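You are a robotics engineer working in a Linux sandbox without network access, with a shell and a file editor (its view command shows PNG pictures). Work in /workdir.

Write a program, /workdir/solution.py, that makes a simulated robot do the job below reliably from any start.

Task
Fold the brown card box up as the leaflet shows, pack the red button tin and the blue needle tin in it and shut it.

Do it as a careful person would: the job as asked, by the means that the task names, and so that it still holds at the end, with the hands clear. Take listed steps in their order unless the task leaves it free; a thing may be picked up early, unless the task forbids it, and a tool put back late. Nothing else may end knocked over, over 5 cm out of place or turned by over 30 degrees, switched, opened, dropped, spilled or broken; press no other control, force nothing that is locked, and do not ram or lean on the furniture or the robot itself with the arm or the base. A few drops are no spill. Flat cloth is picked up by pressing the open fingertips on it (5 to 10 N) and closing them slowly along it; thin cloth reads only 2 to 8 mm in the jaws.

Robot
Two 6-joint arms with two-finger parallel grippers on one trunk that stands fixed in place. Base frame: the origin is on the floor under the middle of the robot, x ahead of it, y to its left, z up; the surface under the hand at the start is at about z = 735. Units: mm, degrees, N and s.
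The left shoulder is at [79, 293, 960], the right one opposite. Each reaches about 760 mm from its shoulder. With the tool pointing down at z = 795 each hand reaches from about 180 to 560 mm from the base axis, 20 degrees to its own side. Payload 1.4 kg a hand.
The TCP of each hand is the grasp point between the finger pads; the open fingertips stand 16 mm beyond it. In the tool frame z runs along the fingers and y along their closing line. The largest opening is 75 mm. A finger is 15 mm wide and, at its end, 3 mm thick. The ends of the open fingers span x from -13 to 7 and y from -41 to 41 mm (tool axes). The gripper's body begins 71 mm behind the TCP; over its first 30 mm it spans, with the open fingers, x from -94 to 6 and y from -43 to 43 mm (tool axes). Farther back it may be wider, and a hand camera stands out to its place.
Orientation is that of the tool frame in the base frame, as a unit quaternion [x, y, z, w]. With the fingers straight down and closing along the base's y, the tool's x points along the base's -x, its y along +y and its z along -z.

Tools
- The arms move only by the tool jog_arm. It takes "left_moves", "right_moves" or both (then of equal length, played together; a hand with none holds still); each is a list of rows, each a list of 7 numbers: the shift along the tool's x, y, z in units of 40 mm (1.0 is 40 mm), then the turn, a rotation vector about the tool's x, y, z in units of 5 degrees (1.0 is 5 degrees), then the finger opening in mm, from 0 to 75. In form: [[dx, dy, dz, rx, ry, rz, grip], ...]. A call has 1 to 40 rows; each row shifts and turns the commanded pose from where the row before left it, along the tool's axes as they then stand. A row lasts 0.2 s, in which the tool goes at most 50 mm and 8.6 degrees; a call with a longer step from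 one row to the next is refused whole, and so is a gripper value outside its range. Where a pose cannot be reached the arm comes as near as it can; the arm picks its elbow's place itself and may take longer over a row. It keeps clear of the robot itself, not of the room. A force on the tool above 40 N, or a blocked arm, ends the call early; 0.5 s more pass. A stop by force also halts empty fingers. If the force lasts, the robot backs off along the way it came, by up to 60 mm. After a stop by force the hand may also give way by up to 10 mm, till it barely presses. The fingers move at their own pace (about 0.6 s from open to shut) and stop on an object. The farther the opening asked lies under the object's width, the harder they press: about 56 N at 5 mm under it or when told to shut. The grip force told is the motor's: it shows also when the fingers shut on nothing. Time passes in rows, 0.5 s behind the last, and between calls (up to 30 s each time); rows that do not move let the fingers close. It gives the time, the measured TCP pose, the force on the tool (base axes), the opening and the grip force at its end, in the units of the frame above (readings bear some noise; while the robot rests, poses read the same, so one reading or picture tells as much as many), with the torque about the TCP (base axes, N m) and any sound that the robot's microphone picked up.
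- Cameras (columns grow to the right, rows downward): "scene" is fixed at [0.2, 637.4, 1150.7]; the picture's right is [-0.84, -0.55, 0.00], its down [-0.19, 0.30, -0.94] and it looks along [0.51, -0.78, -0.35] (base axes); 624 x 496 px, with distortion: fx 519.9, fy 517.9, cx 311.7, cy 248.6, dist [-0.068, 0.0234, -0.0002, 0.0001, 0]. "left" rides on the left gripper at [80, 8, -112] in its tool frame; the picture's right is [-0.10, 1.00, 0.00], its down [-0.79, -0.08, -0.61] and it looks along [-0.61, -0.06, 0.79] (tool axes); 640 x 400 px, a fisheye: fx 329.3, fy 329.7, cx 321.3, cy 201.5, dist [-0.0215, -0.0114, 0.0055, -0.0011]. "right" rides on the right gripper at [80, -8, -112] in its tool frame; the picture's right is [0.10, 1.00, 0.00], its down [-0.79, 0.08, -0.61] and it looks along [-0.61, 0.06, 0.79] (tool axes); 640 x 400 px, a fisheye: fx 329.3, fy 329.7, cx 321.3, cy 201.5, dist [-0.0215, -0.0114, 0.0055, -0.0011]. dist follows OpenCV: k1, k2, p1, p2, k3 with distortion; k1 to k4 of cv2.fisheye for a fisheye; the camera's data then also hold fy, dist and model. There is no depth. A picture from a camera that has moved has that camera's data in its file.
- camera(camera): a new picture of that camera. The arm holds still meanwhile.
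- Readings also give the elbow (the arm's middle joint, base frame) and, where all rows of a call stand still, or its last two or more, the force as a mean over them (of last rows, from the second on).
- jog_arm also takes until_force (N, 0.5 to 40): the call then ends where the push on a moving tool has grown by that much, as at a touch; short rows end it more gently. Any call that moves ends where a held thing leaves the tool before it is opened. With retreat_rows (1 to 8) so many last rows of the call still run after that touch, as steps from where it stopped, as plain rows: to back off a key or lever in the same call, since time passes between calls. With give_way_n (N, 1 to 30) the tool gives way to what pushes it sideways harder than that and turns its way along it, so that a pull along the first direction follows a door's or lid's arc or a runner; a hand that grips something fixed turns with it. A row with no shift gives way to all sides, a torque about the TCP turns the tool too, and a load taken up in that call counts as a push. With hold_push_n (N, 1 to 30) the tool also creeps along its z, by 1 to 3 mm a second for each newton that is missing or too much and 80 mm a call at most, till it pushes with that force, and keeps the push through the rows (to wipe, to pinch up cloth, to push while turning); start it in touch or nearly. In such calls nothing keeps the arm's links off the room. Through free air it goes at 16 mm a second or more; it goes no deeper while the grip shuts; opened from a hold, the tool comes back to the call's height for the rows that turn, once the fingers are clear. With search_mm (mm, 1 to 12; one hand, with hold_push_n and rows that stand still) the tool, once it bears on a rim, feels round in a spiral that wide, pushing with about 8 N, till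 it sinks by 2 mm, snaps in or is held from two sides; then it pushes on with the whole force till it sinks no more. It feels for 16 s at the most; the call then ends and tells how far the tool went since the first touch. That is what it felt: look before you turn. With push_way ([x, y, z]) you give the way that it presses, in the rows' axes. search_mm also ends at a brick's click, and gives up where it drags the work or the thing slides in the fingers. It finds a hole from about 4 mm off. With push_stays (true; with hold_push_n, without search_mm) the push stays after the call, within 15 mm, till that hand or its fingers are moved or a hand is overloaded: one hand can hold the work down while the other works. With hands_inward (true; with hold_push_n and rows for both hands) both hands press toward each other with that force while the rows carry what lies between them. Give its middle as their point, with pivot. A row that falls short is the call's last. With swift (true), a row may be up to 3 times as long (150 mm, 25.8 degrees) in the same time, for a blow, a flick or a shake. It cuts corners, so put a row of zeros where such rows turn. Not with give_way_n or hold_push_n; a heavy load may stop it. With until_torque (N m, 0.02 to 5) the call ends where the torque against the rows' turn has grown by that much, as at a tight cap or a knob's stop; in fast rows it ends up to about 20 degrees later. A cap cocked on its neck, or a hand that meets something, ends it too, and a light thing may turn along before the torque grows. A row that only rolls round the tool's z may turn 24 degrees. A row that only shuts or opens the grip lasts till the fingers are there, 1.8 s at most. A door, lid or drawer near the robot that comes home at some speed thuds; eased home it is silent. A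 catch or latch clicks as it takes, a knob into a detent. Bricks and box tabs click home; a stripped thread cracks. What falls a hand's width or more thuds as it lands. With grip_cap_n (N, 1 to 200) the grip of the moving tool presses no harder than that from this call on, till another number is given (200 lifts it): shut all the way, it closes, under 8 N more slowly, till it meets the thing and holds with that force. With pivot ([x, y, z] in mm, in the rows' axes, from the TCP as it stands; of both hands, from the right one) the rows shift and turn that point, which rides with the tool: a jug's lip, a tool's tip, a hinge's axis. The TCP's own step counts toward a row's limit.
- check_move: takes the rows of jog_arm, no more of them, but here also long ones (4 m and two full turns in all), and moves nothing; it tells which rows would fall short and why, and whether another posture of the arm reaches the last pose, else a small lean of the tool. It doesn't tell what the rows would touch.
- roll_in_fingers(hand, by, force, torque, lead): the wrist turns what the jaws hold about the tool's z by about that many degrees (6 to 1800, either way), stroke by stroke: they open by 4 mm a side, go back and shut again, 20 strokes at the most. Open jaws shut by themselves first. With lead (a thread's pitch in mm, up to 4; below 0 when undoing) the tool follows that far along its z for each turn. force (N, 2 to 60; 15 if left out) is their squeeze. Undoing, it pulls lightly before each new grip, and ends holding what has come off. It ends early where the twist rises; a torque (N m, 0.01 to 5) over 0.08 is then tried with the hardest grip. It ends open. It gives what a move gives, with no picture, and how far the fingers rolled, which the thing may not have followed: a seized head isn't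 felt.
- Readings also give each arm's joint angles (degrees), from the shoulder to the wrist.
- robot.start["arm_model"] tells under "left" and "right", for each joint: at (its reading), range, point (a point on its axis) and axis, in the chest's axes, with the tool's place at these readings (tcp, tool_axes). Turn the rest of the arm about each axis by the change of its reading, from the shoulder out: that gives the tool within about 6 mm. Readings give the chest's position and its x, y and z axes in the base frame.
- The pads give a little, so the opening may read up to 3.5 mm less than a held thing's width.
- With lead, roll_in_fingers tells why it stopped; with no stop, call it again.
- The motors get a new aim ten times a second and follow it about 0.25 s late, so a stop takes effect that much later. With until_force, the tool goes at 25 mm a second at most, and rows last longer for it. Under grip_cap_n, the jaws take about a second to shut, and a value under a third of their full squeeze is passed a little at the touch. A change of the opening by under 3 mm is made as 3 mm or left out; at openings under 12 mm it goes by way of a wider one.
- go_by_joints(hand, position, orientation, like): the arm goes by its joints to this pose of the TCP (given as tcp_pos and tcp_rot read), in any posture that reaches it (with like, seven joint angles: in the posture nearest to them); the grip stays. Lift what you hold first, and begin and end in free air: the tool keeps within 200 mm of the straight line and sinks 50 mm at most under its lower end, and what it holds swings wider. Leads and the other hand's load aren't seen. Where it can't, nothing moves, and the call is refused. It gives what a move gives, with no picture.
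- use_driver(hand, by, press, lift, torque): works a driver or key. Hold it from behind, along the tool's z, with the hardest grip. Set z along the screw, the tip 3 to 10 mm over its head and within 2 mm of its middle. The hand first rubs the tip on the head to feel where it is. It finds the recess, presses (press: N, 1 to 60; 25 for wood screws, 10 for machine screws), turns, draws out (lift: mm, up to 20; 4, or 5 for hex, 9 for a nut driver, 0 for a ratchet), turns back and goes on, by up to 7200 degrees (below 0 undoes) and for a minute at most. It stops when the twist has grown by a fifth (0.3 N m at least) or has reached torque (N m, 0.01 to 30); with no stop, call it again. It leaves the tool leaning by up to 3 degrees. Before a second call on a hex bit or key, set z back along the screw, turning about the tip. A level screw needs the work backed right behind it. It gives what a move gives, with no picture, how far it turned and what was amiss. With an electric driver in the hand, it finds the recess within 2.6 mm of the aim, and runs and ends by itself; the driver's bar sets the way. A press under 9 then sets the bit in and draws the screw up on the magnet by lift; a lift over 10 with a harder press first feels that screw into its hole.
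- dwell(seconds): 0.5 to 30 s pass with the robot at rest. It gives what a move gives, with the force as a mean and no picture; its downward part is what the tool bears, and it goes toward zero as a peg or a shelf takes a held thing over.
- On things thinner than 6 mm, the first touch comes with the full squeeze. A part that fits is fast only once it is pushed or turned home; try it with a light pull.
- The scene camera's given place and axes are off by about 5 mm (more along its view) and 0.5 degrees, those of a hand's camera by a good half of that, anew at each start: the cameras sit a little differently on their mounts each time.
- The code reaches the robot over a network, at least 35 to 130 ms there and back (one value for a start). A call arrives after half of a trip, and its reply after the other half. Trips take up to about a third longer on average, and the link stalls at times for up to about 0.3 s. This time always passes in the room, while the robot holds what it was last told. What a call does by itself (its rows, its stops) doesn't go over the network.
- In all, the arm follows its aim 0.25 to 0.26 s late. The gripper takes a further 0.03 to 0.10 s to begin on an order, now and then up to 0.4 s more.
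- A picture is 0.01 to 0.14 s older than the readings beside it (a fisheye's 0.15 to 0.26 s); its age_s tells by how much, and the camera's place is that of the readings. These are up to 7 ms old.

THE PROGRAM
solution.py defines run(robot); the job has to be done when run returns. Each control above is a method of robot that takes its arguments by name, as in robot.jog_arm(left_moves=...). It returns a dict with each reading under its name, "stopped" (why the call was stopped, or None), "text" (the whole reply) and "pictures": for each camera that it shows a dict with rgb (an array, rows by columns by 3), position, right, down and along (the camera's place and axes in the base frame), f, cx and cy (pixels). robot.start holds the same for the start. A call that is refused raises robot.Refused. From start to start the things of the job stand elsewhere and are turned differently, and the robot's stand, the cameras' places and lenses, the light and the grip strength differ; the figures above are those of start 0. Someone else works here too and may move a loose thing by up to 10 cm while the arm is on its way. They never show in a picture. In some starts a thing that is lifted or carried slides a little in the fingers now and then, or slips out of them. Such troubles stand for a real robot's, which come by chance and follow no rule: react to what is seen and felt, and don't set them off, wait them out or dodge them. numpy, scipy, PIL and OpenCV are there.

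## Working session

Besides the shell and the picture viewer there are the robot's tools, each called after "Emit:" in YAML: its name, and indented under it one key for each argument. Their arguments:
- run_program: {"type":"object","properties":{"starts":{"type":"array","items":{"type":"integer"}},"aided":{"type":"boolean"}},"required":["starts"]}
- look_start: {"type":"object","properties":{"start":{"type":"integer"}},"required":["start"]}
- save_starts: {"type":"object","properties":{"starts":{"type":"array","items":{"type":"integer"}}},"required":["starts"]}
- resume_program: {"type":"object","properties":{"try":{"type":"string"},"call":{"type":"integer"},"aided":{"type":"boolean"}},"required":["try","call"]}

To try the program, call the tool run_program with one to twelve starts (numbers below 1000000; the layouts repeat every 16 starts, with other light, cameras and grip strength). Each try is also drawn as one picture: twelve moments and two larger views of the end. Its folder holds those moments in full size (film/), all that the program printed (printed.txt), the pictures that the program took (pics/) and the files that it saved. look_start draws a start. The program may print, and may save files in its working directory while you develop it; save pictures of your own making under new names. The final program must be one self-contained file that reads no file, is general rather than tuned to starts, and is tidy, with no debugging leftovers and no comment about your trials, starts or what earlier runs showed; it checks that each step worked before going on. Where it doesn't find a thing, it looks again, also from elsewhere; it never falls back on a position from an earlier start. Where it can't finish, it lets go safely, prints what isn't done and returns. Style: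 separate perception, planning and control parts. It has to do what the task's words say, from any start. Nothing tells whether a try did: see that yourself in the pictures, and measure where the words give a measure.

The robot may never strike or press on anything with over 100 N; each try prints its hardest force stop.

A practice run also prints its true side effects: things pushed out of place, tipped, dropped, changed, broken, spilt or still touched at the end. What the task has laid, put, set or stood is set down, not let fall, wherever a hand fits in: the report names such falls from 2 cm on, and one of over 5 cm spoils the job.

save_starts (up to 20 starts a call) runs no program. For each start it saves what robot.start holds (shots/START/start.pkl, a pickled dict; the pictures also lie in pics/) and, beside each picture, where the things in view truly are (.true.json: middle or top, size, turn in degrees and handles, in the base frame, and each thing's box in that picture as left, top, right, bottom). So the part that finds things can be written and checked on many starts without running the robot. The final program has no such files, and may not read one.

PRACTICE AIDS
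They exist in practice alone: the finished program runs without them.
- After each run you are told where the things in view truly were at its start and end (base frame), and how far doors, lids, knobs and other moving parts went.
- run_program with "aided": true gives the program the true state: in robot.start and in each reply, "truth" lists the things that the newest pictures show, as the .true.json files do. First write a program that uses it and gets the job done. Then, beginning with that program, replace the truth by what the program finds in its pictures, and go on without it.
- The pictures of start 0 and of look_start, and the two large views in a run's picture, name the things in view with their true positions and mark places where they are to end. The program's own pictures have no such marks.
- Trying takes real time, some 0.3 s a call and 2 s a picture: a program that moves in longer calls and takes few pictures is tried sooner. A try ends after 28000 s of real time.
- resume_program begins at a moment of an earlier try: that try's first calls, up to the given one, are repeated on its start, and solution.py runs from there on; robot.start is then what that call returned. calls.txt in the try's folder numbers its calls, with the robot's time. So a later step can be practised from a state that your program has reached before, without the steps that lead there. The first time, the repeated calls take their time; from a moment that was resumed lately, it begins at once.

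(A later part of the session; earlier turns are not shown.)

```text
truly, at the end (base frame, mm): brown card box middle [415.0, 58.0, 736.0], turned -157.0 degrees; brown card box wall top middle [386.0, 126.0, 786.0], turned to 88.4 degrees (shut 90.0, open 0.0); brown card box lid flap middle [389.0, 118.0, 765.0], turned to 87.1 degrees (shut 90.0, open 0.0); brown card box front wall middle [385.0, 129.0, 761.0], turned to 89.4 degrees (shut 90.0, open 0.0); brown card box inner wall middle [388.0, 122.0, 761.0], turned to 90.8 degrees (shut 90.0, open 0.0); brown card box lid middle [418.0, 52.0, 785.0], turned to 92.6 degrees (shut 90.0, open 0.0); brown card box right back ear middle [399.0, -28.0, 761.0], turned to 89.8 degrees (shut 90.0, open 0.0); brown card box right lid wing middle [350.0, 26.0, 767.0], turned to 89.6 degrees (shut 90.0, open 0.0); brown card box right side middle [345.0, 28.0, 761.0], turned to 90.2 degrees (shut 90.0, open 0.0); brown card box back wall middle [445.0, -13.0, 761.0], turned to 87.4 degrees (shut 90.0, open 0.0); brown card box left lid wing middle [480.0, 82.0, 767.0], turned to 98.1 degrees (shut 90.0, open 0.0); brown card box left side middle [485.0, 88.0, 761.0], turned to 90.2 degrees (shut 90.0, open 0.0)
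truly, parts that move: brown card box right front ear turns from 90 (shut) to 0 (open) degrees: -0 at the start, -73.6 to 147.9 on the way, 89.6 at the end; brown card box left front ear turns from 90 (shut) to 0 (open) degrees: -0 at the start, -69 to 148.2 on the way, 89.6 at the end; brown card box right side turns from 90 (shut) to 0 (open) degrees: -0 at the start, -0 to 159.3 on the way, 90.2 at the end; brown card box left side turns from 90 (shut) to 0 (open) degrees: -0 at the start, -0 to 157.9 on the way, 90.2 at the end; brown card box front wall turns from 90 (shut) to 0 (open) degrees: -0 at the start, -0 to 90.6 on the way, 89.4 at the end; brown card box wall top turns from 90 (shut) to 0 (open) degrees: -0 at the start, -1.5 to 97.2 on the way, 88.4 at the end; brown card box inner wall turns from 90 (shut) to 0 (open) degrees: 0 at the start, -1.2 to 110.6 on the way, 90.8 at the end; brown card box left back ear turns from 90 (shut) to 0 (open) degrees: 0 at the start, -69 to 165.7 on the way, 89.4 at the end
The box is folded up, packed and shut.

start 114: the program ran to its end; ended at 1019 s after 624 calls; force stops 0; side effects: none; picture: runs/088_start114/film.png
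truly, at the start (base frame, mm): brown card box middle [399.0, 91.0, 736.0], turned -87.0 degrees; red button tin middle [358.0, 321.0, 744.0], turned -97.0 degrees; brown card box inside top [400.0, 91.0, 738.0], turned -87.0 degrees; blue needle tin middle [367.0, -118.0, 744.0], turned -61.0 degrees; brown card box right front ear middle [301.0, -15.0, 736.0], turned to -0.0 degrees (shut 90.0, open 0.0); brown card box wall top middle [270.0, 85.0, 736.0], turned to -0.0 degrees (shut 90.0, open 0.0); brown card box front wall middle [297.0, 86.0, 736.0], turned to -0.0 degrees (shut 90.0, open 0.0); brown card box inner wall middle [242.0, 84.0, 736.0], turned to 0.0 degrees (shut 90.0, open 0.0); brown card box right side middle [403.0, -10.0, 736.0], turned to -0.0 degrees (shut 90.0, open 0.0); brown card box left front ear middle [291.0, 187.0, 736.0], turned to -0.0 degrees (shut 90.0, open 0.0); brown card box left side middle [394.0, 192.0, 736.0], turned to -0.0 degrees (shut 90.0, open 0.0); brown card box left back ear middle [494.0, 196.0, 736.0], turned to 0.0 degrees (shut 90.0, open 0.0); brown card box right back ear middle [504.0, -5.0, 736.0], turned to 0.0 degrees (shut 90.0, open 0.0); brown card box back wall middle [500.0, 96.0, 736.0], turned to -0.0 degrees (shut 90.0, open 0.0); brown card box left lid wing middle [594.0, 191.0, 736.0], turned to 0.0 degrees (shut 90.0, open 0.0); brown card box right lid wing middle [603.0, 10.0, 736.0], turned to 0.0 degrees (shut 90.0, open 0.0)
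truly, at the end (base frame, mm): brown card box middle [415.0, 65.0, 736.0], turned -157.0 degrees; brown card box wall top middle [386.0, 133.0, 786.0], turned to 88.6 degrees (shut 90.0, open 0.0); brown card box front wall middle [384.0, 136.0, 761.0], turned to 89.4 degrees (shut 90.0, open 0.0); brown card box lid flap middle [389.0, 125.0, 764.0], turned to 86.8 degrees (shut 90.0, open 0.0); brown card box inner wall middle [387.0, 129.0, 761.0], turned to 90.6 degrees (shut 90.0, open 0.0); brown card box lid middle [418.0, 59.0, 785.0], turned to 92.9 degrees (shut 90.0, open 0.0); brown card box right back ear middle [399.0, -21.0, 761.0], turned to 90.9 degrees (shut 90.0, open 0.0); brown card box right lid wing middle [350.0, 33.0, 766.0], turned to 89.7 degrees (shut 90.0, open 0.0); brown card box right side middle [345.0, 35.0, 761.0], turned to 90.1 degrees (shut 90.0, open 0.0); brown card box back wall middle [446.0, -6.0, 761.0], turned to 87.6 degrees (shut 90.0, open 0.0); brown card box left side middle [485.0, 95.0, 761.0], turned to 90.1 degrees (shut 90.0, open 0.0)
truly, parts that move: brown card box right front ear turns from 90 (shut) to 0 (open) degrees: -0 at the start, -73.9 to 145.3 on the way, 89.6 at the end; brown card box wall top turns from 90 (shut) to 0 (open) degrees: -0 at the start, -1.3 to 96.7 on the way, 88.6 at the end; brown card box front wall turns from 90 (shut) to 0 (open) degrees: -0 at the start, -0 to 90.6 on the way, 89.4 at the end; brown card box inner wall turns from 90 (shut) to 0 (open) degrees: 0 at the start, -1 to 108.4 on the way, 90.6 at the end; brown card box right side turns from 90 (shut) to 0 (open) degrees: -0 at the start, -0 to 159.4 on the way, 90.1 at the end; brown card box left front ear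 turns from 90 (shut) to 0 (open) degrees: -0 at the start, -73.8 to 143.7 on the way, 89.6 at the end; brown card box left side turns from 90 (shut) to 0 (open) degrees: -0 at the start, -0 to 159.4 on the way, 90.1 at the end; brown card box left back ear turns from 90 (shut) to 0 (open) degrees: 0 at the start, -73.8 to 162.5 on the way, 95.2 at the end
putting the blue tin aside: the blue tin is not in the jaws
The box is folded up, packed and shut.

start 115: the program ran to its end; ended at 1119 s after 709 calls; force stops 0; side effects: none; picture: runs/088_start115/film.png
truly, at the start (base frame, mm): brown card box middle [453.0, -28.0, 736.0], turned -121.0 degrees; red button tin middle [614.0, 155.0, 744.0], turned -143.0 degrees; brown card box inside top [454.0, -29.0, 738.0], turned -121.0 degrees; blue needle tin middle [301.0, -177.0, 744.0], turned -105.0 degrees; brown card box right front ear middle [313.0, -61.0, 736.0], turned to -0.0 degrees (shut 90.0, open 0.0); brown card box right side middle [401.0, -114.0, 736.0], turned to -0.0 degrees (shut 90.0, open 0.0); brown card box front wall middle [366.0, 25.0, 736.0], turned to -0.0 degrees (shut 90.0, open 0.0); brown card box wall top middle [342.0, 39.0, 736.0], turned to -0.0 degrees (shut 90.0, open 0.0); brown card box inner wall middle [318.0, 53.0, 736.0], turned to 0.0 degrees (shut 90.0, open 0.0); brown card box right back ear middle [487.0, -166.0, 736.0], turned to 0.0 degrees (shut 90.0, open 0.0); brown card box back wall middle [539.0, -80.0, 736.0], turned to -0.0 degrees (shut 90.0, open 0.0); brown card box left front ear middle [417.0, 112.0, 736.0], turned to -0.0 degrees (shut 90.0, open 0.0); brown card box left side middle [505.0, 59.0, 736.0], turned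 to -0.0 degrees (shut 90.0, open 0.0); brown card box right lid wing middle [578.0, -209.0, 736.0], turned to 0.0 degrees (shut 90.0, open 0.0); brown card box left back ear middle [591.0, 7.0, 736.0], turned to 0.0 degrees (shut 90.0, open 0.0); brown card box lid middle [622.0, -129.0, 736.0], turned to 0.0 degrees (shut 90.0, open 0.0)
truly, at the end (base frame, mm): brown card box middle [407.0, 29.0, 736.0], turned -158.0 degrees; brown card box wall top middle [379.0, 97.0, 786.0], turned to 89.6 degrees (shut 90.0, open 0.0); brown card box front wall middle [377.0, 100.0, 761.0], turned to 89.5 degrees (shut 90.0, open 0.0); brown card box lid flap middle [382.0, 90.0, 763.0], turned to 84.8 degrees (shut 90.0, open 0.0); brown card box inner wall middle [380.0, 94.0, 761.0], turned to 90.9 degrees (shut 90.0, open 0.0); brown card box lid middle [409.0, 23.0, 784.0], turned to 93.5 degrees (shut 90.0, open 0.0); brown card box right back ear middle [390.0, -57.0, 761.0], turned to 89.8 degrees (shut 90.0, open 0.0); brown card box right lid wing middle [342.0, -2.0, 765.0], turned to 89.4 degrees (shut 90.0, open 0.0); brown card box back wall middle [436.0, -43.0, 761.0], turned to 87.5 degrees (shut 90.0, open 0.0); brown card box right side middle [336.0, 0.0, 761.0], turned to 90.2 degrees (shut 90.0, open 0.0); brown card box left lid wing middle [473.0, 52.0, 766.0], turned to 97.4 degrees (shut 90.0, open 0.0); brown card box left side middle [477.0, 58.0, 761.0], turned to 90.1 degrees (shut 90.0, open 0.0); card box leaflet middle [744.0, -346.0, 868.0], turned -131.0 degrees
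truly, parts that move: brown card box right front ear turns from 90 (shut) to 0 (open) degrees: -0 at the start, -76.7 to 146.2 on the way, 89.6 at the end; brown card box right side turns from 90 (shut) to 0 (open) degrees: -0 at the start, -0 to 160.3 on the way, 90.2 at the end; brown card box front wall turns from 90 (shut) to 0 (open) degrees: -0 at the start, -0 to 90.6 on the way, 89.5 at the end; brown card box wall top turns from 90 (shut) to 0 (open) degrees: -0 at the start, -0.6 to 96.7 on the way, 89.6 at the end; brown card box inner wall turns from 90 (shut) to 0 (open) degrees: 0 at the start, -0.6 to 110.7 on the way, 90.9 at the end; brown card box right back ear turns from 90 (shut) to 0 (open) degrees: 0 at the start, -76.7 to 162.4 on the way, 89.8 at the end; brown card box back wall turns from 90 (shut) to 0 (open) degrees: -0 at the start, -0.2 to 90.7 on the way, 87.5 at the end; brown card box left front ear turns from 90 (shut) to 0 (open) degrees: -0 at the start, -47 to 146.9 on the way, 89.6 at the end
The box is folded up, packed and shut.

start 116: the program ran to its end; ended at 945 s after 590 calls; force stops 0; side effects: none; picture: runs/088_start116/film.png
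truly, at the start (base frame, mm): brown card box middle [455.0, -79.0, 736.0], turned -103.0 degrees; red button tin middle [413.0, 127.0, 744.0], turned -103.0 degrees; brown card box inside top [456.0, -80.0, 738.0], turned -103.0 degrees; blue needle tin middle [439.0, -339.0, 744.0], turned -79.0 degrees; brown card box left front ear middle [378.0, 43.0, 736.0], turned to -0.0 degrees (shut 90.0, open 0.0); brown card box inner wall middle [302.0, -43.0, 736.0], turned to 0.0 degrees (shut 90.0, open 0.0); brown card box wall top middle [329.0, -49.0, 736.0], turned to -0.0 degrees (shut 90.0, open 0.0); brown card box front wall middle [356.0, -56.0, 736.0], turned to -0.0 degrees (shut 90.0, open 0.0); brown card box left side middle [478.0, 19.0, 736.0], turned to -0.0 degrees (shut 90.0, open 0.0); brown card box right front ear middle [331.0, -154.0, 736.0], turned to -0.0 degrees (shut 90.0, open 0.0); brown card box left back ear middle [576.0, -4.0, 736.0], turned to 0.0 degrees (shut 90.0, open 0.0); brown card box right side middle [431.0, -178.0, 736.0], turned to -0.0 degrees (shut 90.0, open 0.0); brown card box back wall middle [553.0, -103.0, 736.0], turned to -0.0 degrees (shut 90.0, open 0.0); brown card box right back ear middle [529.0, -201.0, 736.0], turned to 0.0 degrees (shut 90.0, open 0.0); brown card box left lid wing middle [670.0, -38.0, 736.0], turned to 0.0 degrees (shut 90.0, open 0.0); brown card box lid middle [646.0, -125.0, 736.0], turned to 0.0 degrees (shut 90.0, open 0.0)
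truly, at the end (base frame, mm): brown card box middle [419.0, 42.0, 736.0], turned -159.0 degrees; brown card box wall top middle [393.0, 111.0, 786.0], turned to 88.3 degrees (shut 90.0, open 0.0); brown card box lid flap middle [396.0, 103.0, 765.0], turned to 87.0 degrees (shut 90.0, open 0.0); brown card box front wall middle [391.0, 114.0, 761.0], turned to 89.4 degrees (shut 90.0, open 0.0); brown card box inner wall middle [394.0, 107.0, 762.0], turned to 90.9 degrees (shut 90.0, open 0.0); brown card box lid middle [421.0, 36.0, 785.0], turned to 92.6 degrees (shut 90.0, open 0.0); brown card box right back ear middle [399.0, -44.0, 761.0], turned to 89.9 degrees (shut 90.0, open 0.0); brown card box right lid wing middle [352.0, 13.0, 767.0], turned to 89.2 degrees (shut 90.0, open 0.0); brown card box right side middle [347.0, 15.0, 761.0], turned to 90.2 degrees (shut 90.0, open 0.0); brown card box back wall middle [446.0, -31.0, 761.0], turned to 87.4 degrees (shut 90.0, open 0.0); brown card box left lid wing middle [486.0, 63.0, 767.0], turned to 95.5 degrees (shut 90.0, open 0.0); brown card box left side middle [490.0, 69.0, 761.0], turned to 90.2 degrees (shut 90.0, open 0.0); small orange t-shirt middle [601.0, 468.0, 766.0], its own corners (two of the hem, then the upper outer ends) [[569.0, 457.0, 744.0], [595.0, 450.0, 736.0], [659.0, 382.0, 736.0], [574.0, 568.0, 737.0]], the middle of its top edge [645.0, 485.0, 737.0], 21% lying open
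truly, parts that move: brown card box left front ear turns from 90 (shut) to 0 (open) degrees: -0 at the start, -68.1 to 144.6 on the way, 89.6 at the end; brown card box inner wall turns from 90 (shut) to 0 (open) degrees: 0 at the start, 0 to 112.1 on the way, 90.9 at the end; brown card box wall top turns from 90 (shut) to 0 (open) degrees: -0 at the start, -0 to 97.3 on the way, 88.3 at the end; brown card box front wall turns from 90 (shut) to 0 (open) degrees: -0 at the start, -0 to 90.6 on the way, 89.4 at the end; brown card box left side turns from 90 (shut) to 0 (open) degrees: -0 at the start, -0 to 157.6 on the way, 90.2 at the end; brown card box right front ear turns from 90 (shut) to 0 (open) degrees: -0 at the start, -76.8 to 145.8 on the way, 89.6 at the end; brown card box left back ear turns from 90 (shut) to 0 (open) degrees: 0 at the start, -68 to 168 on the way, 89.4 at the end; brown card box right side turns from 90 (shut) to 0 (open) degrees: -0 at the start, -0 to 160.3 on the way, 90.2 at the end
The box is folded up, packed and shut.
```

```bash
cd /workdir; cp solution.py final_088.py; cmp solution.py runs/088_start116/solution.py && echo final-in-place; python3 - <<'E'
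import glob,cv2,numpy as np
T=[]
for s in range(105,117):
    d=f'runs/088_start{s}/pics/'
    sc=sorted(glob.glob(d+'*_scene.png'))[-1]; n=int(sc.split('/')[-1].split('_')[0])
    prev=[p for p in sorted(glob.glob(d+'*_left.png')) if int(p.split('/')[-1].split('_')[0])<n][-1]
    last=sorted(glob.glob(d+'*_left.png'))[-1]
    a,b=[cv2.imread(p)[20:270,80:330].copy() for p in (prev,last)]
    cv2.putText(a,str(s),(5,25),0,.8,(0,255,255),2)
    T.append(np.hstack([a,b]))
cv2.imwrite('v/m088.png',np.vstack([np.hstack(T[i:i+3]) for i in range(0,12,3)]))
E
grep -n -i "trial\|debug\|run 0\|start [0-9]\|pickle\|open(\|truth" solution.py
```

```text
final-in-place
750:    def agreement(trial):
753:            search = EdgeSearch(view, camera, trial, 5)
755:            total += (silhouette(view, camera, trial) * card).sum() / 50
762:                   key=lambda trial: agreement(trial) - min(2, abs(trial[name] - best[name]) / 10))
```

View /workdir/v/m088.png

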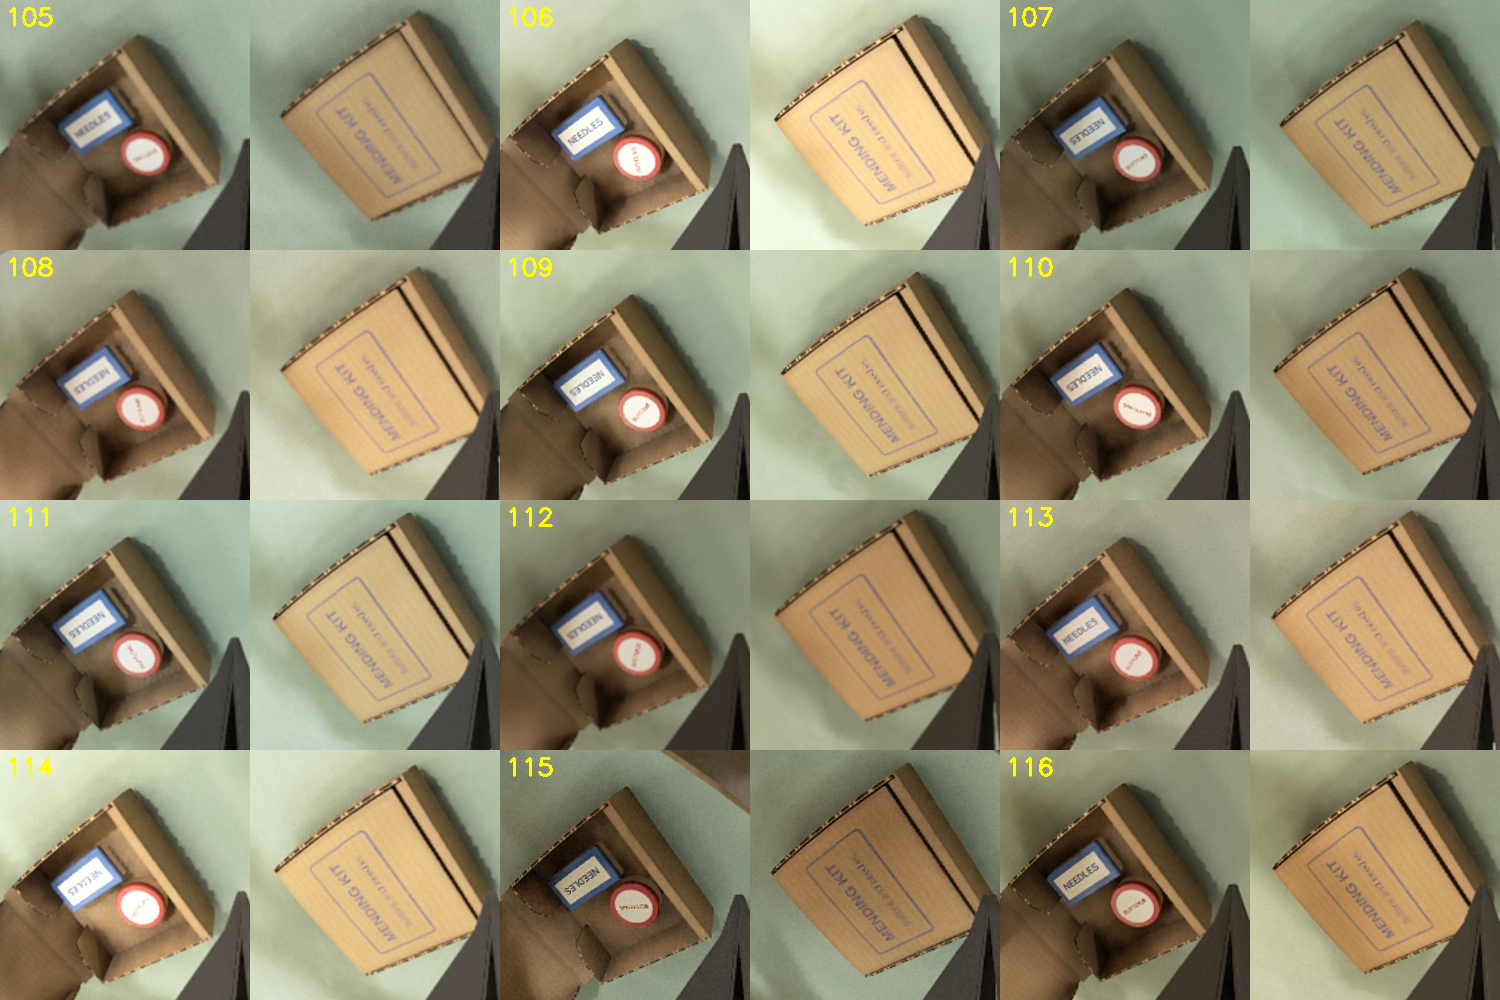

